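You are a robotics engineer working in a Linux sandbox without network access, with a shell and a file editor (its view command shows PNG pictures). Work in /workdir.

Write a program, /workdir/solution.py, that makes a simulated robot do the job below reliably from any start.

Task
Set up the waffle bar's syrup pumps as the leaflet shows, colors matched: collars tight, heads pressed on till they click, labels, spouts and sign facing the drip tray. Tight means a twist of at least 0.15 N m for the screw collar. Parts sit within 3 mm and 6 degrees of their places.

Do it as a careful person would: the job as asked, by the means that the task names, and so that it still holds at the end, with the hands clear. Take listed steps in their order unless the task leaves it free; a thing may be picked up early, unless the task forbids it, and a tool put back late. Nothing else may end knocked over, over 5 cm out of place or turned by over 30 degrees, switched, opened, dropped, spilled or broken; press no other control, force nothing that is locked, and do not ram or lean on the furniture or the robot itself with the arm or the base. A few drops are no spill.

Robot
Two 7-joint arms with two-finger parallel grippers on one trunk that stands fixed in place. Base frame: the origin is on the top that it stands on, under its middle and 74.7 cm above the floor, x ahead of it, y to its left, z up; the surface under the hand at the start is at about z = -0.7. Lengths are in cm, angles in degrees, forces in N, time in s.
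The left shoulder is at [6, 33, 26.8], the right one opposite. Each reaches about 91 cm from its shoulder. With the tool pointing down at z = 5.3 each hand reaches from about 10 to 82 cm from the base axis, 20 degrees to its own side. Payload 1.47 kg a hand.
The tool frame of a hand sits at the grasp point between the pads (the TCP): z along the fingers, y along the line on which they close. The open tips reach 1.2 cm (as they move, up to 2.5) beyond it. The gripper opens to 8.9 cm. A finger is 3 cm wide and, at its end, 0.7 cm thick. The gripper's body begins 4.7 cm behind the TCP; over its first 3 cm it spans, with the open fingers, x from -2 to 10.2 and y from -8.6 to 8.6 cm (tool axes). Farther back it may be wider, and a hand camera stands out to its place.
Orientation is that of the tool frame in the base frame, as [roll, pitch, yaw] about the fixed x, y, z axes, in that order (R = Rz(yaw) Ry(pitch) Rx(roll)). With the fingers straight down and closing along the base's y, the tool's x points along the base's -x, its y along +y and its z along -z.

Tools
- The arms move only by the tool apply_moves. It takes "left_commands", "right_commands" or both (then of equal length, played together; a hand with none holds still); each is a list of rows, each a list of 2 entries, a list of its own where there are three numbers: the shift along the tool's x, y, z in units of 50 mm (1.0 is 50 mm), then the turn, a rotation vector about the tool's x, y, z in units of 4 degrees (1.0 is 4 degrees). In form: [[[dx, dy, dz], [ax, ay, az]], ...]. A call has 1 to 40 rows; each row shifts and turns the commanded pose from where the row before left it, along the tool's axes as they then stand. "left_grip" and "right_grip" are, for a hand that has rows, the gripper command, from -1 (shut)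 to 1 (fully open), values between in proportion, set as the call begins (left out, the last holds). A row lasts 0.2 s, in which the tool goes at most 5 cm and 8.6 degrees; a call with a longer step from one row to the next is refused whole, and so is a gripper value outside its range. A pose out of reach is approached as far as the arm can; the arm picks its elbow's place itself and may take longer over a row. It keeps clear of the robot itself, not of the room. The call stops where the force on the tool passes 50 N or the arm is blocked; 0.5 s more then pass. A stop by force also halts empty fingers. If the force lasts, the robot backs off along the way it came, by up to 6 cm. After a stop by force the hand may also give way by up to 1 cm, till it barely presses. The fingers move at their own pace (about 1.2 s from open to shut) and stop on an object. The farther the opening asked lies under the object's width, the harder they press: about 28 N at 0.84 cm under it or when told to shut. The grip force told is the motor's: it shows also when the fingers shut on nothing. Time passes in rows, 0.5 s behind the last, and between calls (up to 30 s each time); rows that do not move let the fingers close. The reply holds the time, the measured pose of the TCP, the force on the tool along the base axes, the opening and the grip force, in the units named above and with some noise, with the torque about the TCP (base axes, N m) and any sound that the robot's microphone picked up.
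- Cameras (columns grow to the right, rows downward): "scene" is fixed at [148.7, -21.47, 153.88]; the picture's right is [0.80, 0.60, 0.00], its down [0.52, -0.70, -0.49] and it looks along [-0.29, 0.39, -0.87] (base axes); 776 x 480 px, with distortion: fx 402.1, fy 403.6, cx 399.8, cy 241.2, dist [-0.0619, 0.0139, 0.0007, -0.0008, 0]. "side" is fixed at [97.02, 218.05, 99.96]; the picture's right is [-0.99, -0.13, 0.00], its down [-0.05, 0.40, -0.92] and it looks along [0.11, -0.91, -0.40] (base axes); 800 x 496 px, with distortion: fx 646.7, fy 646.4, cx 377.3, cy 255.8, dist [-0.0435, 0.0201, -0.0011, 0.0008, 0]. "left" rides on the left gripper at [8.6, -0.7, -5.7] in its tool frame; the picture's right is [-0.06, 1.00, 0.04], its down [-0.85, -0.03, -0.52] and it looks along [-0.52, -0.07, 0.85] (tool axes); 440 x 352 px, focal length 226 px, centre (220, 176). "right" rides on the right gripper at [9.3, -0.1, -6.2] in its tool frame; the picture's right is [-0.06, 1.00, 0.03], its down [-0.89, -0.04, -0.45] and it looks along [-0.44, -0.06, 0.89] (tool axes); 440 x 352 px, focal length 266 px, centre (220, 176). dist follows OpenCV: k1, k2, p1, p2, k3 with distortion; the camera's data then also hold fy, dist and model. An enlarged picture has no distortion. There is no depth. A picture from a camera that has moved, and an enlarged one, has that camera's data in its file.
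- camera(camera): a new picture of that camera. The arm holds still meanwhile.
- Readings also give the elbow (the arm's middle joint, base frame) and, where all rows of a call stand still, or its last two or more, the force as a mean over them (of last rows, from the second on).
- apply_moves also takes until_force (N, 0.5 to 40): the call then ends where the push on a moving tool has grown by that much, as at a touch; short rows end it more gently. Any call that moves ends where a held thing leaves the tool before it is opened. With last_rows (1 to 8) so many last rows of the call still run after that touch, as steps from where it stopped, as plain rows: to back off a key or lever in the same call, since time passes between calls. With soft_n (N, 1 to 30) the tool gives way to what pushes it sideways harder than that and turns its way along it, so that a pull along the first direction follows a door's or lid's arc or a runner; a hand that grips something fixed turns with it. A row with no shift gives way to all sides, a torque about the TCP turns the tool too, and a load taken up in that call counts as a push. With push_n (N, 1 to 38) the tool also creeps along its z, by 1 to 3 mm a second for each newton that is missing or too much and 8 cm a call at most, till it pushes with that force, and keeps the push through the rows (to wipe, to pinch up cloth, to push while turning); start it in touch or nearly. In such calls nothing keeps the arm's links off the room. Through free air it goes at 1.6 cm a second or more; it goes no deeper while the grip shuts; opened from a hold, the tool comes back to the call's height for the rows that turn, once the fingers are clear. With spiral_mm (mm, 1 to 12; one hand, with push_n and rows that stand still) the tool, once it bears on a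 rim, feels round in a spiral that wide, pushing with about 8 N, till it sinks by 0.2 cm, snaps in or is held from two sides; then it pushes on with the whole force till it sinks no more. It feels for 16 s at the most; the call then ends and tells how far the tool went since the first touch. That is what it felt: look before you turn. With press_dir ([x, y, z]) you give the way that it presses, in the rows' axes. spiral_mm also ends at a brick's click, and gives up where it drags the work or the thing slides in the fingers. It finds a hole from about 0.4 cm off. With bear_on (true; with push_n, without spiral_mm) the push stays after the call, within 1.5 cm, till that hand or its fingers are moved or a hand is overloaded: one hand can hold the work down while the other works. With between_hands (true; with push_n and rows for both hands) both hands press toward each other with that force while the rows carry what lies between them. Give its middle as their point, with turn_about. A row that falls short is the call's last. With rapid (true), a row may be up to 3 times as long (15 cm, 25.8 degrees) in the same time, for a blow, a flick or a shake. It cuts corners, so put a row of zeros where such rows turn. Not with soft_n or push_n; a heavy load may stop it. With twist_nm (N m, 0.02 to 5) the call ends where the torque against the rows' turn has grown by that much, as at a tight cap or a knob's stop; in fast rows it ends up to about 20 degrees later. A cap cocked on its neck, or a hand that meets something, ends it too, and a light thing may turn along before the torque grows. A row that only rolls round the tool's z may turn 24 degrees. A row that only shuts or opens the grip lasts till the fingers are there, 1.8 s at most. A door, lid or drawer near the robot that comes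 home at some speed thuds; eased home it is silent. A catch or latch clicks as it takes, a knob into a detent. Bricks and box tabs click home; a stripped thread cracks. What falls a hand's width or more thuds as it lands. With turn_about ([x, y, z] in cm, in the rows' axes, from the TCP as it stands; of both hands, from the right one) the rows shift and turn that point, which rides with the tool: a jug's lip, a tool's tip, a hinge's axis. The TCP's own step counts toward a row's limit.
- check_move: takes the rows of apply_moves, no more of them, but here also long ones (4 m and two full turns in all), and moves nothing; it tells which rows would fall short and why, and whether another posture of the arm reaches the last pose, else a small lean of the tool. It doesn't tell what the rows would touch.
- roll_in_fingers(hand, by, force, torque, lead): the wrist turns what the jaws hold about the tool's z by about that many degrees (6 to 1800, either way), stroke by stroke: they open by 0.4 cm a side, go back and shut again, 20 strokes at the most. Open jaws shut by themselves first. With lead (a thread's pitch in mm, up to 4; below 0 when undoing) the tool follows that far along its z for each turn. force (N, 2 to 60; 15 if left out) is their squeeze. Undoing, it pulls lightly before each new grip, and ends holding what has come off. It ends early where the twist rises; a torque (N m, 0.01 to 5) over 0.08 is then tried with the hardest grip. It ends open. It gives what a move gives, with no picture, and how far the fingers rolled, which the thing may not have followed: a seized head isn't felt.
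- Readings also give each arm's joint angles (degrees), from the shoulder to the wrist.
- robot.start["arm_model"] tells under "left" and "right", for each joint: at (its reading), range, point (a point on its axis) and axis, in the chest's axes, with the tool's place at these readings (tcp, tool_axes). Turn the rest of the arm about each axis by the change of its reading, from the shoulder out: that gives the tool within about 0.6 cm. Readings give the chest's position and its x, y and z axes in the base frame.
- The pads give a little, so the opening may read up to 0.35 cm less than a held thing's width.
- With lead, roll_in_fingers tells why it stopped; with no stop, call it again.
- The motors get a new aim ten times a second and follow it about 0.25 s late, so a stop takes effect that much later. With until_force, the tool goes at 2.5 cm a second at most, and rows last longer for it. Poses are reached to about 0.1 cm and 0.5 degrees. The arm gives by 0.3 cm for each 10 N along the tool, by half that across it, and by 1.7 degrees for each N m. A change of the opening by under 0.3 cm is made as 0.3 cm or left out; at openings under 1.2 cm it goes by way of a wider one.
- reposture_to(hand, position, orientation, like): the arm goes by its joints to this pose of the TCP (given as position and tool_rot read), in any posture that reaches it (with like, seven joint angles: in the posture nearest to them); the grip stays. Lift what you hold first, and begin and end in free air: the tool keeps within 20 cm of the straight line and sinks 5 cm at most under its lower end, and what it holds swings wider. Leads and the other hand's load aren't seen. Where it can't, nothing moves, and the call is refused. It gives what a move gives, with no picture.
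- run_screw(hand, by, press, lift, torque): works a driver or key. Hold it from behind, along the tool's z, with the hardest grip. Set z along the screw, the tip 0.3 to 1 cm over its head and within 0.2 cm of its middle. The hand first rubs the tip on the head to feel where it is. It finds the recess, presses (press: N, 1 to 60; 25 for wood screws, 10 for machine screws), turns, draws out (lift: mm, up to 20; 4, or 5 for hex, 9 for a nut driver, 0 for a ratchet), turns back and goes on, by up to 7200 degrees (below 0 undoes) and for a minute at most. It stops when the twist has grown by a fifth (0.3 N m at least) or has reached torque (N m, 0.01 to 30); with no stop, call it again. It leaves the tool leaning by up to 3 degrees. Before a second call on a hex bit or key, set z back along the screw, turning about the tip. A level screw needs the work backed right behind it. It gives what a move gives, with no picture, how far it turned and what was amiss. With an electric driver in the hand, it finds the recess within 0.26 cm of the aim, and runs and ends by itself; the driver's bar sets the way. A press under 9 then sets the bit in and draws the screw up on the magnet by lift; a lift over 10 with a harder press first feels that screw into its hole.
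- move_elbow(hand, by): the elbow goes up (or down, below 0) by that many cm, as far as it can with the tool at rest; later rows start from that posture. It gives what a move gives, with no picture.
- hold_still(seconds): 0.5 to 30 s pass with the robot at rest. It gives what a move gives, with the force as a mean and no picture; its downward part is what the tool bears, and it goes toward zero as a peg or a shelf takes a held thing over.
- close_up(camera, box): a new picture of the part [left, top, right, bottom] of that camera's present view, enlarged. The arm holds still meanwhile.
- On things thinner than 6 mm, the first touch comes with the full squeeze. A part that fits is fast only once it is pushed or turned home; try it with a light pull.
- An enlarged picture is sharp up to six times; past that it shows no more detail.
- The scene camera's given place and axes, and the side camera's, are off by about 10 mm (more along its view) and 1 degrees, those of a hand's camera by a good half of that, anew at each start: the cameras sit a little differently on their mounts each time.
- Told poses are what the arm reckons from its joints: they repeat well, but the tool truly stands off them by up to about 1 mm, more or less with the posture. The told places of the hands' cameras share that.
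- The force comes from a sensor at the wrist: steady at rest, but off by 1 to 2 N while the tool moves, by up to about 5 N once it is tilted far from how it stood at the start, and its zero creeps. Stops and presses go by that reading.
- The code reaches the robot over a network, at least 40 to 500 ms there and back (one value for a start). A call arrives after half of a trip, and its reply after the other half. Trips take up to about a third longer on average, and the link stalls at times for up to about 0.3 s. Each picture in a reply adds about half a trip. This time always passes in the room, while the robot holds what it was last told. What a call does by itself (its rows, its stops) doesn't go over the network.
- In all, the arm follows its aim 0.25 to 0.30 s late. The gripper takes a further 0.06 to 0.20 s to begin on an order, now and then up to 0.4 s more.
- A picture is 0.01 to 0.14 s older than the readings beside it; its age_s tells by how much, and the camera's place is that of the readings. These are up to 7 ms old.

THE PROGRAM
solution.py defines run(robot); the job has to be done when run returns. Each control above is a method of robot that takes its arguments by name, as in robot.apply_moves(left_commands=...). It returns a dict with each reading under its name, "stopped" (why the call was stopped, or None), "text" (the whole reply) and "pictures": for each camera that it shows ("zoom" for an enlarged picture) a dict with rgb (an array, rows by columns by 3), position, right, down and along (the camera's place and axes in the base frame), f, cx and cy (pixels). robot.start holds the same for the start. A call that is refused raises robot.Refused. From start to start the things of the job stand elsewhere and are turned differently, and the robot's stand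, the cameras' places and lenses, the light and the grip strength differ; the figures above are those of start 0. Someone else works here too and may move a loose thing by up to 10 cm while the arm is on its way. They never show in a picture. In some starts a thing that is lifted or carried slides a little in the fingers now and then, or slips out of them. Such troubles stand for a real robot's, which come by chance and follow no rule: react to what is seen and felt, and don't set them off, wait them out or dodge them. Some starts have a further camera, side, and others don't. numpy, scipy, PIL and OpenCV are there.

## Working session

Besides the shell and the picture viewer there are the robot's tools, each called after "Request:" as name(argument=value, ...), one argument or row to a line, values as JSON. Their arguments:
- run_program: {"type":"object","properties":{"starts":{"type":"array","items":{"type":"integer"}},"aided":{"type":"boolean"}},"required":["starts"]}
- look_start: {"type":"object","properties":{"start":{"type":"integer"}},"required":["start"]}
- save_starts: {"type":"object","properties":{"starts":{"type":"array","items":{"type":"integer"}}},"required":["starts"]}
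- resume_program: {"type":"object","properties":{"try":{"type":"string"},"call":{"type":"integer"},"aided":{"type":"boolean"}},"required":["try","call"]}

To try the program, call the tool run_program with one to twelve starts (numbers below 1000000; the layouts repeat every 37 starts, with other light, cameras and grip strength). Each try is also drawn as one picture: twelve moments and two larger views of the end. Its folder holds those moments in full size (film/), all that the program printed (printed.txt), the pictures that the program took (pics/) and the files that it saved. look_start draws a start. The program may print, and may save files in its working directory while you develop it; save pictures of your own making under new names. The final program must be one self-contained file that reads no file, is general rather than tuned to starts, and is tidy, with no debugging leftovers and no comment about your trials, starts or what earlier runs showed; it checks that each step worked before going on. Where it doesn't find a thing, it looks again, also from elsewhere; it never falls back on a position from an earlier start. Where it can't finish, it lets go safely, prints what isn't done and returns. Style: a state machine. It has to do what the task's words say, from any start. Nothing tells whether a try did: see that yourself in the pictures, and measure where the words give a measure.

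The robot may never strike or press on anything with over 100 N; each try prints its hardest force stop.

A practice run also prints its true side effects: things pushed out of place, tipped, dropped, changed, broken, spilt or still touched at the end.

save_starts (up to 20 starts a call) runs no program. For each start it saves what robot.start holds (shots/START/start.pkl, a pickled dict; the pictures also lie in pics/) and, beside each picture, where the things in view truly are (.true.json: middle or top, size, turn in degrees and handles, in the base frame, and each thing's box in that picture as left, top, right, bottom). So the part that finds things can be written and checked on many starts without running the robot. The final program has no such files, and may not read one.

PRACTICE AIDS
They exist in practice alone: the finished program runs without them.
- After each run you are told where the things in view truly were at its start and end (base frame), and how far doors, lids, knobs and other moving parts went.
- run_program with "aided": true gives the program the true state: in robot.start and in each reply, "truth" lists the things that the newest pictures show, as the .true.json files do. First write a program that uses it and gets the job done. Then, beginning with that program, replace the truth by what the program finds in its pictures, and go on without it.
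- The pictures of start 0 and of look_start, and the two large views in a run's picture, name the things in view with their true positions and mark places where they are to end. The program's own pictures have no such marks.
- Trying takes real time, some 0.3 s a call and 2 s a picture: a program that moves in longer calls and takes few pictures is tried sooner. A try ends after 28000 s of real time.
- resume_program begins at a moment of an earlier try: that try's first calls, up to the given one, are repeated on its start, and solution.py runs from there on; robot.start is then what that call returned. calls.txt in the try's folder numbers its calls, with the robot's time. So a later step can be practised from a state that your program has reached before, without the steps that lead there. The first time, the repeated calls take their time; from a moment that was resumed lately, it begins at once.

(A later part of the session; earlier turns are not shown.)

View /workdir/tmp/m.png

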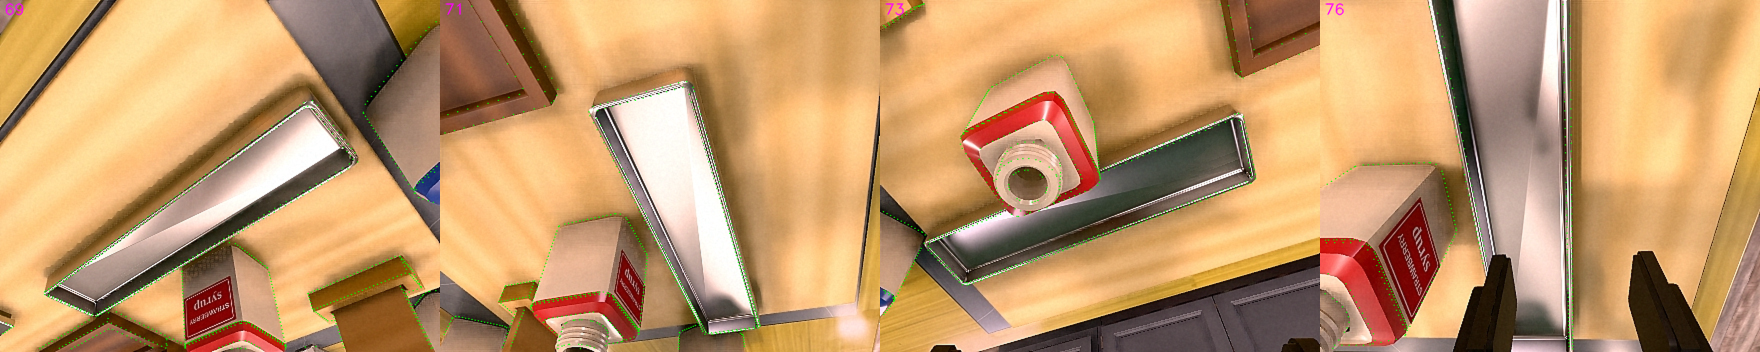

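```bash
cd /workdir && wc -l src/*.py dev/*.py && cat mk.sh
```

```text
    81 src/p1_base.py
   146 src/p2_shapes.py
    55 src/p3_arm.py
   179 src/p4_sight.py
   145 src/p5_find.py
   185 src/p6_move.py
   125 src/p7_plan.py
   445 src/p8_job.py
    94 dev/aid.py
    51 dev/ba0.py
    75 dev/core.py
    13 dev/data.py
    31 dev/e1.py
    37 dev/e2.py
    49 dev/e3.py
    23 dev/e4.py
    38 dev/e5.py
    22 dev/e6.py
    16 dev/e7.py
    30 dev/exp.py
    97 dev/fake.py
    26 dev/full.py
    68 dev/lib0.py
    11 dev/mont.py
    20 dev/ortho.py
    10 dev/show.py
    14 dev/t_aff.py
    18 dev/t_cal.py
    12 dev/t_close.py
    25 dev/t_col.py
    21 dev/t_col2.py
    37 dev/t_find.py
    26 dev/t_fing.py
     9 dev/t_fix.py
    22 dev/t_lab.py
     5 dev/t_leaf.py
    17 dev/t_parts.py
    45 dev/t_tune.py
    12 dev/t_x.py
    75 dev/tmp_survey.py
     8 dev/truth.py
     8 dev/v.py
   140 dev/wrap.py
  2566 total
#!/bin/bash
# mk.sh final | dev ['("run",call[,"state"])'] [extra.py]
cd /workdir
if [ "$1" = final ]; then cat src/p*.py > solution.py
else (cat src/p*.py; echo; echo "RESUME = ${2:-None}"; cat dev/wrap.py $3) > solution.py; fi
python -m py_compile solution.py && wc -l solution.py
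```

```bash
cd /workdir && cat src/p1_base.py src/p2_shapes.py src/p3_arm.py
```

```text
"""Set up the waffle bar's syrup pumps.

Lengths are in cm, angles in degrees, forces in N; a pose is a 4 x 4 matrix in the base frame.
"""
import functools
import itertools

import cv2
import numpy as np
from scipy.spatial import ConvexHull, cKDTree
from scipy.spatial.transform import Rotation

X, Y, Z = np.eye(3)


class Trouble(Exception):
    """A step did not work out."""


# ------------------------------------------------------------------ poses

def unit(v):
    return v / np.maximum(np.linalg.norm(v, axis=-1, keepdims=True), 1e-9)


def shift(x=0.0, y=0.0, z=0.0):
    T = np.eye(4)
    T[:3, 3] = x, y, z
    return T


def turn(vector):
    """The pose turned by a rotation vector in degrees."""
    T = np.eye(4)
    T[:3, :3] = cv2.Rodrigues(np.radians(np.asarray(vector, float)))[0]
    return T


def frame(origin, x, z):
    """The pose with this origin and z axis whose x axis lies nearest to x."""
    T = shift(*origin)
    z = unit(np.asarray(z, float))
    y = unit(np.cross(z, x))
    T[:3, :3] = np.column_stack([np.cross(y, z), y, z])
    return T


def placed(T, origin):
    """T's orientation at another origin."""
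    T = T.copy()
    T[:3, 3] = origin
    return T


def inverse(T):
    return placed(placed(T, 0).T, -T[:3, 3] @ T[:3, :3])


def carry(T, points):
    return points @ T[:3, :3].T + T[:3, 3]


def turn_between(A, B):
    """The rotation vector from A to B in A's axes."""
    return Rotation.from_matrix(A[:3, :3].T @ B[:3, :3]).as_rotvec(degrees=True)


def gap(A, B):
    """Distance and angle between two poses."""
    return np.linalg.norm(A[:3, 3] - B[:3, 3]), np.linalg.norm(turn_between(A, B))


def angle(a, b):
    return np.degrees(np.arccos(np.clip(np.sum(unit(a) * unit(b), axis=-1), -1, 1)))


def blend(A, B, share):
    return placed(A @ turn(turn_between(A, B) * share), A[:3, 3] + (B[:3, 3] - A[:3, 3]) * share)


DOWN = frame((0, 0, 0), -X, -Z)


# ------------------------------------------------------------------ shapes

def box(x, y, z):
    return np.array(list(itertools.product(x, y, z)), float)


def lathe(*rings, sides=24):
    """The corners of a round body; each ring is a radius and a height."""
    a = np.arange(sides) * 2 * np.pi / sides
    return np.vstack([np.column_stack([r * np.cos(a), r * np.sin(a), np.full(sides, z)]) for r, z in rings])


def loop(x, y, z, rounding=0.0):
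    """A level rectangle with these half sides and its corners rounded."""
    a = np.radians([0, 30, 60, 90] if rounding else [0])
    quarter = np.column_stack([x - rounding + rounding * np.cos(a), y - rounding + rounding * np.sin(a)])
    flat = np.vstack([quarter, quarter[::-1] * [-1, 1], -quarter, quarter[::-1] * [1, -1]])
    return np.column_stack([flat, np.full(len(flat), z)])


def rod(start, end, radius):
    start, end = np.array(start, float), np.array(end, float)
    return carry(frame(start, X, end - start), lathe((radius, 0), (radius, np.linalg.norm(end - start)), sides=12))


def dots(starts, ends, grain):
    """Evenly spread points on line segments, and the segment of each."""
    reached = np.concatenate([[0], np.cumsum(np.linalg.norm(ends - starts, axis=1))])
    at = np.interp(np.arange(grain / 2, reached[-1], grain), reached, np.arange(len(reached)))
    which = at.astype(int)
    return starts[which] + (at - which)[:, None] * (ends - starts)[which], which


class Shape:
    """A union of convex solids, each given as (paint, corners), and closed lines drawn on them."""

    def __init__(self, solids, lines=(), grain=0.25):
        planes, edges, skin, paints = [], [], [], []
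        for paint, corners in solids:
            hull = ConvexHull(corners)
            planes.append(np.unique(hull.equations.round(6), axis=0))
            normals = hull.equations[:, :3]
            for i, k in itertools.product(range(len(normals)), range(3)):
                j = hull.neighbors[i, k]
                if i < j and paint != "vague" and normals[i] @ normals[j] < 0.9999:
                    edges.append([*corners[np.delete(hull.simplices[i], k)], normals[i], normals[j]])
            skin.append(self.cover(corners[hull.simplices], 1.3 * grain))
            paints += [paint] * len(skin[-1])
        for line in lines:
            edges += [[a, b, Z, -Z] for a, b in zip(line, np.roll(line, 1, axis=0))]
        edges = np.array(edges)
        self.planes = np.vstack(planes)
        self.firsts = np.cumsum([0] + [len(p) for p in planes[:-1]])
        self.solids = [corners for _, corners in solids]
        self.corners = np.vstack(self.solids)
        self.middle = (self.corners.min(0) + self.corners.max(0)) / 2
        self.radius = np.linalg.norm(self.corners - self.middle, axis=1).max()
        self.points, which = dots(edges[:, 0], edges[:, 1], grain)
        self.tangents, self.faces = unit(edges[which, 1] - edges[which, 0]), edges[which, 2:]
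        self.sharp = angle(self.faces[:, 0], self.faces[:, 1]) > 35
        outer = self.distance(np.vstack(skin)) > -0.01
        self.skin, self.paints = np.vstack(skin)[outer], np.array(paints)[outer]

    @staticmethod
    def cover(triangles, grain):
        """Points about a grain apart on these triangles."""
        area = np.linalg.norm(np.cross(triangles[:, 1] - triangles[:, 0], triangles[:, 2] - triangles[:, 0]), axis=1)
        chance = np.random.default_rng(0)
        which = chance.choice(len(area), int(4 * area.sum() / grain ** 2) + 20, p=area / area.sum())
        points = np.einsum("nk,nkd->nd", chance.dirichlet([0.6] * 3, len(which)), triangles[which])
        points = np.vstack([triangles.reshape(-1, 3), points])
        return points[np.unique(np.floor(points / grain), axis=0, return_index=True)[1]]

    def distance(self, points):
        """How far outside these points are, at least."""
        heights = self.planes[:, :3] @ points.T + self.planes[:, 3:]
        return np.maximum.reduceat(heights, self.firsts).min(0)

    def hides(self, points, eye, margin):
        """Which points the shape, grown by the margin, hides from the eye."""
        near = self.planes[:, :3] @ points.T + self.planes[:, 3:] - margin
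        far = (self.planes[:, :3] @ eye + self.planes[:, 3] - margin)[:, None]
        crossing = near / (near - far + 1e-12)
        enter = np.maximum.reduceat(np.where(near > 0, np.where(far > 0, 2, crossing), 0), self.firsts)
        leave = np.minimum.reduceat(np.where((near < 0) & (far > 0), crossing, 1), self.firsts)
        return (enter < leave).any(0)


def reach_of_tips(width):
    """How far the fingertips stand beyond the TCP at this opening."""
    return np.sqrt(5.2 ** 2 - (width / 2 - 1) ** 2) - 2.8


@functools.lru_cache(maxsize=None)
def gripper(width, whole=True):
    """The fingers at this opening, in the tool frame; if whole, with the body and its camera."""
    tip, y = reach_of_tips(width), width / 2 + 0.06
    out, back = (np.interp(width, [0, 2, 4, 8.9], v) for v in ([5.1, 6.05, 6.85, 8.5], [-3.9, -4.3, -4.9, -6.9]))
    solids = [("black", np.vstack([box((-1.5, 1.5), (y, y + 0.7), (tip - 3.9, tip - 0.15)),
                                   box((-1.35, 1.35), (y, y + 0.7), [tip])])),
              ("black", box((-0.8, 0.8), (y + 0.6, y + 1.27), (tip - 3.9, tip - 0.85))),
              ("vague", box((-1.4, 1.4), (y + 0.1, y + 1.6), (tip - 5.2, tip - 3.9))),
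              ("vague", np.vstack([box((-0.7, 0.7), (y + 0.3, y + 1.7), [tip - 4.3]),
                                   box((-0.7, 0.7), [out], (back, back - 1)), box((-0.7, 0.7), (1, 5), [-9])]))]
    solids += [(paint, corners * [1, -1, 1]) for paint, corners in solids]
    if whole:
        solids += [("vague", np.vstack([box((-2.6, 2.6), (-5, 5), [-4.7]), box((-3.9, 3.9), (-5, 5), (-14, -20))])),
                   ("vague", box((6.9, 11.3), (-2.3, 2.3), (-10.3, -5.9))),
                   ("vague", np.vstack([box((7, 9), (-1, 1), [-8]), box((2, 4.5), (-1, 1), [-13])])),
                   ("vague", box((-5.8, -3), (-2.5, 2.5), (-12, -8.2)))]
    return Shape(solids, grain=1.0 if whole else 0.3)


def hand(width):
    return gripper(round(max(float(width), 0.0), 1))


COLOURS = ("red", "orange", "blue")
POCKETS, SLOT, RECESS, STAND = (-8.5, 0.0, 8.5), (16.75, 0.0), (0.0, -7.92), (-31.5, 0.55, 0.4)
TUBES = [(x, 0.45, 0) for x in (24.5, 31.0, 37.5)]

CADDY = Shape([("brown", box((-13, 20.5), (-4, 4), (0, 3.8))), ("brown", box((-13, 13), (-11.7, -3.9), (0, 1.38)))],
              [loop(2.82, 2.82, 3.8) + [x, 0, 0] for x in POCKETS]
              + [loop(2.9, 0.5, 3.8) + [*SLOT, 0], loop(12.15, 2.83, 1.38) + [*RECESS, 0]], grain=0.6)
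BOARD = Shape([("wood", box((-38, 44), (-28, 6), (-0.8, 0)))], grain=1.0)
HOLDERS = Shape([("wood", lathe((1.65, 0), (1.65, 6.55)) + tube) for tube in TUBES]
                + [("wood", box((-35.4, -27.6), (-0.9, 2.0), (0, 1.65)))], grain=0.3)
LEAFLET = Shape([("white", np.vstack([box((-21, 21), (-9.65, 9.65), (0, 0.57)), box((-21, 21), (5.3, 6.3), [26.5])]))], grain=1.0)

TRAY = Shape([("vague", np.vstack([loop(12, 2.7, z, 0.4) for z in (0, 1.55)]))],
             [loop(12, 2.69, 1.56, 0.4), loop(11.73, 2.42, 1.56, 0.2)], grain=0.4)
GRATE = Shape([("vague", box((-12, 12), (-2.7, 2.7), (0.6, 1.34))), ("vague", box((-11.6, 11.6), (-2.3, 2.3), (0, 0.6)))],
              [loop(11.98, 2.66, 1.35)] + [loop(0.2, 1.7, 1.35, 0.19) + [x, 0, 0] for x in np.linspace(-11.05, 11.05, 23)], grain=0.4)
SIGN = Shape([("wood", box((-2.8, 2.8), (-0.4, 0.4), (0, 10)))], grain=0.3)
CROCK = Shape([("cream", np.vstack([loop(2.68, 2.68, z, 0.6) for z in (0, 6.6)])),
               ("colour", np.vstack([loop(2.68, 2.68, 6.6, 0.6), loop(2.68, 2.68, 6.75, 0.6), loop(1.98, 1.98, 7.42, 0.6)])),
               ("cream", lathe((1.4, 7.42), (1.4, 9)))], [lathe((0.84, 9))], grain=0.3)
BARREL = Shape([("white", lathe((0.3, 0), (0.3, 2.75), sides=12)), ("white", lathe((0.3, 2.75), (0.8, 3.6), (0.8, 6.6))),
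                ("white", lathe((1.35, 6.6), (1.35, 6.88))), ("white", lathe((0.7, 6.88), (0.7, 8.75))),
                ("steel", lathe((0.36, 8.75), (0.36, 10.2), sides=12))], grain=0.2)
COLLAR = Shape([("black", lathe((1.87, 0), (1.87, 1.56)))], [lathe((0.74, 1.56)), lathe((1.45, 0))], grain=0.2)
HEAD = Shape([("colour", lathe((0.9, 0), (0.9, 1.45))), ("colour", lathe((1.37, 1.45), (1.37, 2.45))),
              ("colour", rod((0, -1.2, 1.96), (0, -4.65, 1.96), 0.33)), ("colour", rod((0, -4.5, 1.96), (0, -5.1, 1.22), 0.32))],
             grain=0.2)


# ------------------------------------------------------------------ arms

SPINE, LINK_RADIUS = [1, 3, 5, 6], 6.0


class Chain:
    """An arm's kinematics, for many postures at once."""

    def __init__(self, model, chest, chest_axes):
        axes = np.array(chest_axes)
        self.zero = np.array(model["at"])
        self.limits = np.array(model["range"])
        self.points = np.array(chest) + np.array(model["point"]) @ axes
        self.axes = unit(np.array(model["axis"]) @ axes)
        tool = np.array(model["tool_axes"]) @ axes
        self.tool = frame(np.array(chest) + np.array(model["tcp"]) @ axes, tool[0], tool[2])

    def forward(self, joints):
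        """Tool poses, and a point on each joint's axis with its direction."""
        R, p = np.tile(np.eye(3), (len(joints), 1, 1)), np.zeros((len(joints), 3))
        points, axes = [], []
        for k in range(7):
            points.append(R @ self.points[k] + p)
            axes.append(R @ self.axes[k])
            R = R @ Rotation.from_rotvec(np.outer(joints[:, k] - self.zero[k], self.axes[k]), degrees=True).as_matrix()
            p = points[-1] - R @ self.points[k]
        T = np.tile(np.eye(4), (len(joints), 1, 1))
        T[:, :3, :3], T[:, :3, 3] = R, p
        return T @ self.tool, np.stack(points, 1), np.stack(axes, 1)

    def solve(self, goals):
        """Elbow-up postures for these tool poses, which of them get there, and points along their links."""
        goals = np.array(goals)
        out = goals[:, :3, 3] - 24.7 * goals[:, :3, 2] - self.points[0]
        rest = np.tile([0.0, 5, 0, 100, 0, 80, 0], (len(goals), 1))
        rest[:, 0] = np.degrees(np.arctan2(out[:, 1], out[:, 0])) * self.axes[0, 2]
        joints = rest.copy()
        T, _, axes = self.forward(joints)
        seen = np.einsum("nji,nj->ni", T[:, :3, :3], goals[:, :3, 0])
        joints[:, 6] = np.degrees(np.arctan2(seen[:, 1], seen[:, 0])) * np.sum(axes[:, 6] * T[:, :3, 2], 1)
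        for step in range(30):
            T, points, axes = self.forward(joints)
            twist = Rotation.from_matrix(goals[:, :3, :3] @ T[:, :3, :3].transpose(0, 2, 1)).as_rotvec()
            miss = np.hstack([goals[:, :3, 3] - T[:, :3, 3], 25 * twist])
            J = np.concatenate([np.cross(axes, T[:, None, :3, 3] - points), 25 * axes], 2)
            pull = np.radians(rest - joints) * np.array([0.2, 0, 0.2, 0, 0.1, 0, 0]) * (step < 20)
            wanted = miss - np.einsum("nkd,nk->nd", J, pull)
            move = pull + (J @ np.linalg.solve(J.transpose(0, 2, 1) @ J + 4 * np.eye(6), wanted[..., None]))[..., 0]
            joints += np.degrees(move / np.maximum(1, np.abs(move).max(1, keepdims=True) / 0.35))
            joints[:, :6] = np.clip(joints[:, :6], self.limits[:6, 0] + 6, self.limits[:6, 1] - 6)
            joints[:, 3] = np.maximum(joints[:, 3], 36)
        joints[:, 6] = (joints[:, 6] + 180) % 360 - 180
        return joints, np.linalg.norm(miss, axis=1) < 0.15, points[:, SPINE]
```

```bash
cd /workdir && cat src/p4_sight.py src/p5_find.py
```

```text
# ------------------------------------------------------------------ pictures

class Thing:
    """Something on the table: its shape and where it is."""

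    def __init__(self, name, shape, pose=None, colour=None):
        self.name, self.shape, self.pose, self.colour = name, shape, pose, colour

    @property
    def middle(self):
        return carry(self.pose, self.shape.middle)


class Lens:
    """How a hand camera truly sits against its told place, and its colour cast."""

    def __init__(self):
        self.offset, self.cast = np.eye(4), np.zeros(3, np.float32)


def ramp(value, none, full):
    return np.clip((value - none) / (full - none), 0, 1)


def paint_match(paint, logs):
    """How well colours, as logarithms, go with a paint."""
    warm, yellow, light = logs[..., 0] - logs[..., 1], logs[..., 1] - logs[..., 2], logs.mean(-1) - 5.24
    red, blue = ramp(warm - yellow, 0.15, 0.4), ramp(yellow, -0.1, -0.28)
    grey = ramp(yellow, 0.24, 0.13) * ramp(warm, 0.18, 0.1) * (1 - blue)
    return {"red": red, "blue": blue, "steel": grey,
            "orange": ramp(warm, 0.2, 0.4) * ramp(yellow, 0.2, 0.4) * (1 - red),
            "white": grey * ramp(light, -0.3, 0.0), "paper": grey * ramp(light, -0.5, -0.25),
            "black": grey * ramp(light, -0.25, -0.55),
            "oak": ramp(warm, 0.14, 0.24) * ramp(yellow, 0.25, 0.35),
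            "brown": ramp(warm, 0.1, 0.2) * ramp(light, -0.1, -0.3) * ramp(yellow, 0.5, 0.35) * (1 - red)}[paint]


def sample(image, pixels):
    """An image's values at these places, given as rows of pixels."""
    flat = np.clip(pixels.reshape(-1, 2) - 0.5, -5, 5000).astype(np.float32)
    padded = np.resize(flat, (len(flat) // 1000 + 1, 1000, 2))
    values = cv2.remap(image, padded, None, cv2.INTER_LINEAR)
    return values.reshape(-1, *image.shape[2:])[:len(flat)].reshape(*pixels.shape[:-1], *image.shape[2:])


def in_sight(points, eye, things, margin):
    """Which points none of the things, grown by the margin, hides from the eye."""
    seen, rays = np.ones(len(points), bool), points - eye
    for thing in things:
        to_thing = thing.middle - eye
        share = np.clip(rays @ to_thing / np.sum(rays * rays, -1), 0, 1)
        close = seen & (np.linalg.norm(rays * share[:, None] - to_thing, axis=1) < thing.shape.radius + 1)
        if close.any():
            back = inverse(thing.pose)
            seen[close] = ~thing.shape.hides(carry(back, points[close]), carry(back, eye), margin)
    return seen


class View:
    """A hand camera's picture and where it was taken from."""

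    def __init__(self, picture, lens, tool, width):
        self.rgb, self.lens = np.ascontiguousarray(picture["rgb"]), lens
        self.told = frame(picture["position"], picture["right"], picture["along"])
        self.focus, self.centre = picture["f"], np.array([picture["cx"], picture["cy"]])
        self.fingers = Thing("fingers", gripper(round(max(width, 0.0), 1), False), tool)
        self.logs = np.log(cv2.GaussianBlur(self.rgb.astype(np.float32), (0, 0), 0.9) + 25)
        tones = self.logs @ np.float32([[0.25, 1, 0], [0.25, -1, 0.8], [0.25, 0, -0.8]])
        self.slopes = [cv2.Sobel(tones, cv2.CV_32F, *order, scale=1 / 8) for order in ((1, 0), (0, 1))]

    @property
    def pose(self):
        return self.told @ self.lens.offset

    def project(self, points):
        """Pixels and depths of these points."""
        seen = carry(inverse(self.pose), points)
        return self.centre + self.focus * seen[..., :2] / np.maximum(seen[..., 2:], 0.1), seen[..., 2]

    def frames(self, points, border=3):
        pixels, depth = self.project(points)
        return (depth > 1) & (pixels > border).all(-1) & (pixels < np.array(self.rgb.shape[1::-1]) - border).all(-1)

    def shows(self, points, things, margin=0.15):
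        """Which points are in the picture and not behind the fingers or one of the things."""
        seen = self.frames(points)
        seen[seen] = in_sight(points[seen], self.pose[:3, 3], [self.fingers, *things], margin)
        return seen

    def colours(self, points):
        return sample(self.logs, self.project(points)[0]) - self.lens.cast

    def contrast(self, paint, size, things):
        """A picture of how much a paint stands out within so many cm, beside one of what the things leave free."""
        free = np.ones(self.logs.shape[:2], np.float32)
        for thing in [self.fingers, *things]:
            for corners in thing.shape.solids:
                pixels, depth = self.project(carry(thing.pose, corners))
                if (depth > 1).sum() > 2:
                    cv2.fillConvexPoly(free, cv2.convexHull(pixels[depth > 1].astype(np.int32)), 0)
        free = cv2.erode(free, np.ones((5, 5)))
        match = paint_match(paint, self.logs - self.lens.cast) * free
        window = (int(size * self.focus / self.pose[2, 3]),) * 2
        around = cv2.blur(match, window) / (cv2.blur(free, window) + 0.01)
        return np.dstack([(match - around) * free, free])

    def outline(self, shape, pose, things):
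        """Which of a shape's edge points this view should show."""
        eye = carry(inverse(pose), self.pose[:3, 3])
        facing = np.einsum("nkd,nd->nk", shape.faces, eye - shape.points) > 0
        which = np.flatnonzero(np.where(shape.sharp, facing.any(1), facing[:, 0] != facing[:, 1]))
        points = carry(pose, shape.points[which])
        which = which[self.frames(points) if shape is self.fingers.shape else self.shows(points, things)]
        return which[~shape.hides(shape.points[which], eye, -0.01)]

    def edges(self, points, tangents, reach):
        """Looks across the projected edges for edges in the picture, as far as the reach in cm.

        Gives for each point the directions in which a shift moves it across by a cm, as seen at its depth,
        and the places and strengths of the edges found.
        """
        pixels, depth = self.project(points)
        along = unit(self.project(points + 0.01 * tangents)[0] - pixels)
        across, scale = along[:, ::-1] * [1, -1], depth / self.focus
        count = int(np.clip(reach / scale.min(), 3, 40))
        steps = np.arange(-count - 1, count + 2)
        right, down = (sample(slope, pixels[:, None] + steps[:, None] * across[:, None]) for slope in self.slopes)
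        steep, askew = (np.linalg.norm(right * way[:, :1, None] + down * way[:, 1:, None], axis=2) for way in (across, along))
        before, here, after = steep[:, :-2], steep[:, 1:-1], steep[:, 2:]
        peak = (here > before) & (here >= after)
        places = steps[1:-1] + peak * 0.5 * (before - after) / np.minimum(before - 2 * here + after, -1e-9)
        clear = np.maximum(here - 2 * askew[:, 1:-1], 0) ** 2
        ways = np.column_stack([across, -np.sum(across * (pixels - self.centre), 1) / self.focus]) @ self.pose[:3, :3].T
        return ways, places * scale[:, None], peak * clear / (clear + 0.02 ** 2), scale


def nudge(step):
    return shift(*step[:3]) @ turn(np.degrees(step[3:]))


def fit(shape, pose, views, things=(), reach=0.8, slack=(1, 1, 1, 15, 15, 15), axes=np.eye(4), lenses=()):
    """Moves a shape until its edges lie on edges of the views; gives its pose and the share of edges that do.

    The slack is how far it may be off along and about the axes. The lenses given are adjusted with it.
    """
    doubt = np.concatenate([slack[:3], np.radians(slack[3:])] + [[1, 1, 1, 0.03, 0.03, 0.03]] * len(lenses))
    total, share = np.zeros(len(doubt)), 0.0
    for blur in np.geomspace(reach / 2, 0.03, 4):
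        pivot = placed(axes, carry(pose, shape.middle))
        found = []
        for view in views:
            for seen, at in [(shape, pose)] + [(view.fingers.shape, view.fingers.pose)] * bool(lenses):
                which = view.outline(seen, at, things)
                if len(which) > 5:
                    points = carry(at, seen.points[which])
                    ways, *edges = view.edges(points, seen.tangents[which] @ at[:3, :3].T, 2.5 * blur)
                    moved, looked = (np.hstack([ways @ about[:3, :3], np.cross(points - about[:3, 3], ways) @ about[:3, :3]])
                                     for about in (pivot, view.pose))
                    found.append((np.hstack([moved * (seen is shape)] + [-looked * (lens is view.lens) for lens in lenses]), *edges))
        if not found:
            return pose, 0.0
        step = np.zeros(len(doubt))
        for sharpen in np.geomspace(1, 0.5, 6):
            normal, pull, hits = np.diag(doubt ** -2), -total * doubt ** -2, []
            for J, places, strengths, scale in found:
                spread = np.maximum(blur * sharpen, 0.9 * scale)
                votes = strengths * np.exp(-0.5 * ((places - (J @ step)[:, None]) / spread[:, None]) ** 2)
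                weights = 0.2 / (votes.sum(1) + 0.15) / (spread ** 2 + 0.05 ** 2)
                normal = normal + J.T @ (J * (weights * votes.sum(1))[:, None])
                pull = pull + J.T @ (weights * np.sum(votes * places, 1))
                hits.append(votes.max(1))
            step = np.linalg.solve(normal, pull)
        total += step
        pose, share = pivot @ nudge(step[:6]) @ inverse(pivot) @ pose, np.concatenate(hits).mean()
        for k, lens in enumerate(lenses, 1):
            lens.offset = lens.offset @ nudge(step[6 * k:6 * k + 6])
    return pose, share


# ------------------------------------------------------------------ finding things

class Kind:
    """A sort of thing: its shape, the paint that tells it, between which heights it wears that, and how it may lie."""

    def __init__(self, shape, paint, heights, rests=((0, 0, 0),), wobble=4):
        self.shape, self.paint, self.wobble = shape, paint, wobble
        spots = shape.skin[(shape.skin[:, 2] > heights[0]) & (shape.skin[:, 2] < heights[1])]
        self.spots = np.random.default_rng(0).permutation(spots)[:70]
        self.rests = Rotation.from_rotvec(np.array(rests, float), degrees=True)


KINDS = {"caddy": Kind(CADDY, "brown", (1, 4), wobble=0),
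         "leaflet": Kind(LEAFLET, "paper", (1, 20), wobble=0),
         "tray": Kind(TRAY, "steel", (1, 2), wobble=0.3),
         "grate": Kind(GRATE, "steel", (1, 2), wobble=0.3),
         "sign": Kind(SIGN, "oak", (0, 11), [(0, 0, 0), (90, 0, 0)]),
         "crock": Kind(CROCK, None, (6.55, 7.4), [(0, 0, 0), (0, 0, 0), (90, 0, 0)]),
         "barrel": Kind(BARREL, "white", (0, 8.8), [(80, 0, 0), (80, 0, 0), (0, 0, 0)], 10),
         "collar": Kind(COLLAR, "black", (0, 2), [(0, 0, 0), (0, 0, 0), (180, 0, 0), (90, 0, 0)], 8),
         "head": Kind(HEAD, None, (0.8, 3), [(0, 0, 0), (15, 0, 0), (0, 180, 0), (0, 90, 0)], 8)}


class Glow:
    """How well a paint stands out in space, over some views, apart from known things that wear it too."""

    def __init__(self, views, paint, size, alike):
        self.maps = [(view, view.contrast(paint, size, alike)) for view in views]

    def __call__(self, groups):
        sums = sum(sample(image, view.project(groups)[0]) for view, image in self.maps).mean(-2)
        return np.maximum(sums[..., 0], 0) / (sums[..., 1] + 1.0)

    def where_seen(self, points, things):
        sums = sum(sample(image, view.project(points[view.shows(points, things, 0.0)])[0]).sum(0) for view, image in self.maps)
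        return max(sums[0], 0) / (sums[1] + 0.5 * len(points))


def outside(things, points, margin=0.0):
    """Which points lie outside all of the things."""
    clear = np.ones(len(points), bool)
    for thing in things:
        close = clear & (np.linalg.norm(points - thing.middle, axis=1) < thing.shape.radius + margin)
        if close.any():
            clear[close] = thing.shape.distance(carry(inverse(thing.pose), points[close])) > margin
    return clear


def candidates(kind, glow, things, low, high):
    """Poses within a box, whose floor is the table, at which a kind of thing covers patches of a paint."""
    chance = np.random.default_rng(len(glow.maps))
    grain = max(0.6, kind.shape.radius / 10)
    grid = np.stack(np.meshgrid(*map(np.arange, low, high, (grain, grain, 1.5 * grain))), -1).reshape(-1, 3)
    heat = glow(grid[:, None]) ** 4
    warm = np.argsort(-heat)[:8000]
    grid, heat = grid[warm], heat[warm] * outside(things, grid[warm], 0.5) + 1e-12
    hull = kind.shape.corners[ConvexHull(kind.shape.corners).vertices]

    def score(turns, places):
        over = (turns[:, 2] @ hull.T).min(1) + places[:, 2] - low[2]
        spots = np.einsum("nij,kj->nki", turns, kind.spots) + places[:, None]
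        return glow(spots) * ramp(over, -2.5, -0.5) * ramp(over, 8, 1.5)

    count = 3000
    turns = (Rotation.from_euler("z", chance.uniform(0, 360, (count, 1)), degrees=True)
             * kind.rests[chance.integers(len(kind.rests), size=count)]).as_matrix()
    places = grid[chance.choice(len(grid), count, p=heat / heat.sum())]
    places = places - np.einsum("nij,nj->ni", turns, chance.choice(kind.spots, count))
    middles = places + turns @ kind.shape.middle
    seeds = []
    for i in np.argsort(-score(turns, places))[:1000]:
        near = [k for k in seeds if np.linalg.norm(middles[k] - middles[i]) < 1.5 + kind.shape.radius / 2]
        if len(seeds) < 36 and len(near) < 6 and all(np.trace(turns[k].T @ turns[i]) < 2 for k in near):
            seeds.append(i)
    turns, places, tries = turns[seeds], places[seeds], 30
    centre = kind.spots.mean(0)
    for size in np.geomspace(1, 0.15, 7):
        steps = chance.normal(0, size, (len(seeds), tries, 6)) * (np.arange(tries) > 0)[:, None]
        twist = steps[..., 3:].reshape(-1, 3) * [kind.wobble, kind.wobble, 18]
        tried = Rotation.from_rotvec(twist, degrees=True).as_matrix() @ np.repeat(turns, tries, 0)
        moved = np.repeat(places + turns @ centre, tries, 0) + 1.2 * grain * steps[..., :3].reshape(-1, 3) - tried @ centre
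        scores = score(tried, moved).reshape(-1, tries)
        best = scores.argmax(1) + tries * np.arange(len(seeds))
        turns, places, scores = tried[best], moved[best], scores.max(1)
    return [frame(places[i], turns[i, :, 0], turns[i, :, 2]) for i in np.argsort(-scores) if scores[i] > 0.4 * scores.max()]


def over_floor(board, points):
    """How far points are from the board or, beside it, the table."""
    local = carry(inverse(board), points)
    return np.minimum(BOARD.distance(local), local[:, 2] + 0.8)


def search(name, colour, views, things, board, area=None, guesses=()):
    """The likely poses of a thing, from guesses or in an area of the table, with their scores, the best first."""
    kind = KINDS[name]
    alike = [thing for thing in things if thing.name in ("leaflet", "links", "hand")
             or thing.name in KINDS and (KINDS[thing.name].paint, thing.colour) == (kind.paint, colour)]
    glow = Glow(views, colour or kind.paint, 4 + 1.2 * kind.shape.radius, alike)
    poses, found = list(guesses), []
    if area is not None:
        level = board[2, 3] - 0.8
        for pose in candidates(kind, glow, things, (*area[0], level), (*area[1], level + 11)):
            lift = over_floor(board, carry(pose, kind.shape.corners)).min()
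            poses.append(shift(z=-lift * (abs(lift) < 1.2)) @ pose)
    tilt = 2 * kind.wobble + 0.01
    for pose in poses:
        pose, share = fit(kind.shape, pose, views, things, max(0.8, kind.shape.radius / 7), (1, 1, 0.3, tilt, tilt, 15))
        skin = carry(pose, kind.shape.skin)
        lift = over_floor(board, skin).min()
        afloat = ramp(abs(lift), 0.2, 0.6) * (lift < 0 or outside(things, skin, 0.3).all())
        found.append((share * np.sqrt(glow.where_seen(carry(pose, kind.spots), things)) * (1 - 0.25 * afloat), pose))
    return sorted(found, key=lambda each: -each[0])


def distinct(found):
    """Those of some scored poses that are not close to a better one."""
    return [(score, pose) for k, (score, pose) in enumerate(found) if all(gap(pose, better)[0] > 3 for _, better in found[:k])]


def wears(paint, pose, patch, views, things):
    """How much of a patch that faces a thing's -y has this paint; None where no view shows it."""
    points, values = carry(pose, patch), []
    for view in views:
        if angle(-pose[:3, 1], view.pose[:3, 3] - points.mean(0)) < 72:
            values += list(paint_match(paint, view.colours(points[view.shows(points, things)])))
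    return np.mean(values) if len(values) > len(patch) / 3 else None


MARKS = {"crock": (box(np.linspace(-1.9, 1.9, 6), [-2.7], np.linspace(3.1, 6.0, 6)), (0, 90, 180, 270)),
         "sign": (box(np.linspace(-2.2, 2.2, 7), [-0.42], np.linspace(6.0, 9.4, 7)), (0, 180))}


def marked_way(part, views, things):
    """A part's pose with its label or face where the views show it; None if they leave that open."""
    patch, spins = MARKS[part.name]
    poses = [part.pose @ turn(spin * Z) for spin in spins]
    if part.name == "sign":
        poses += [pose @ shift(z=10) @ turn(180 * Y) for pose in poses]
    shares = [wears(part.colour or "black", pose, patch, views, things) for pose in poses]
    scores = np.array([0.17 if share is None else share for share in shares])
    second, first = np.argsort(scores)[-2:]
    return poses[first] if scores[first] > scores[second] + 0.1 else None
```

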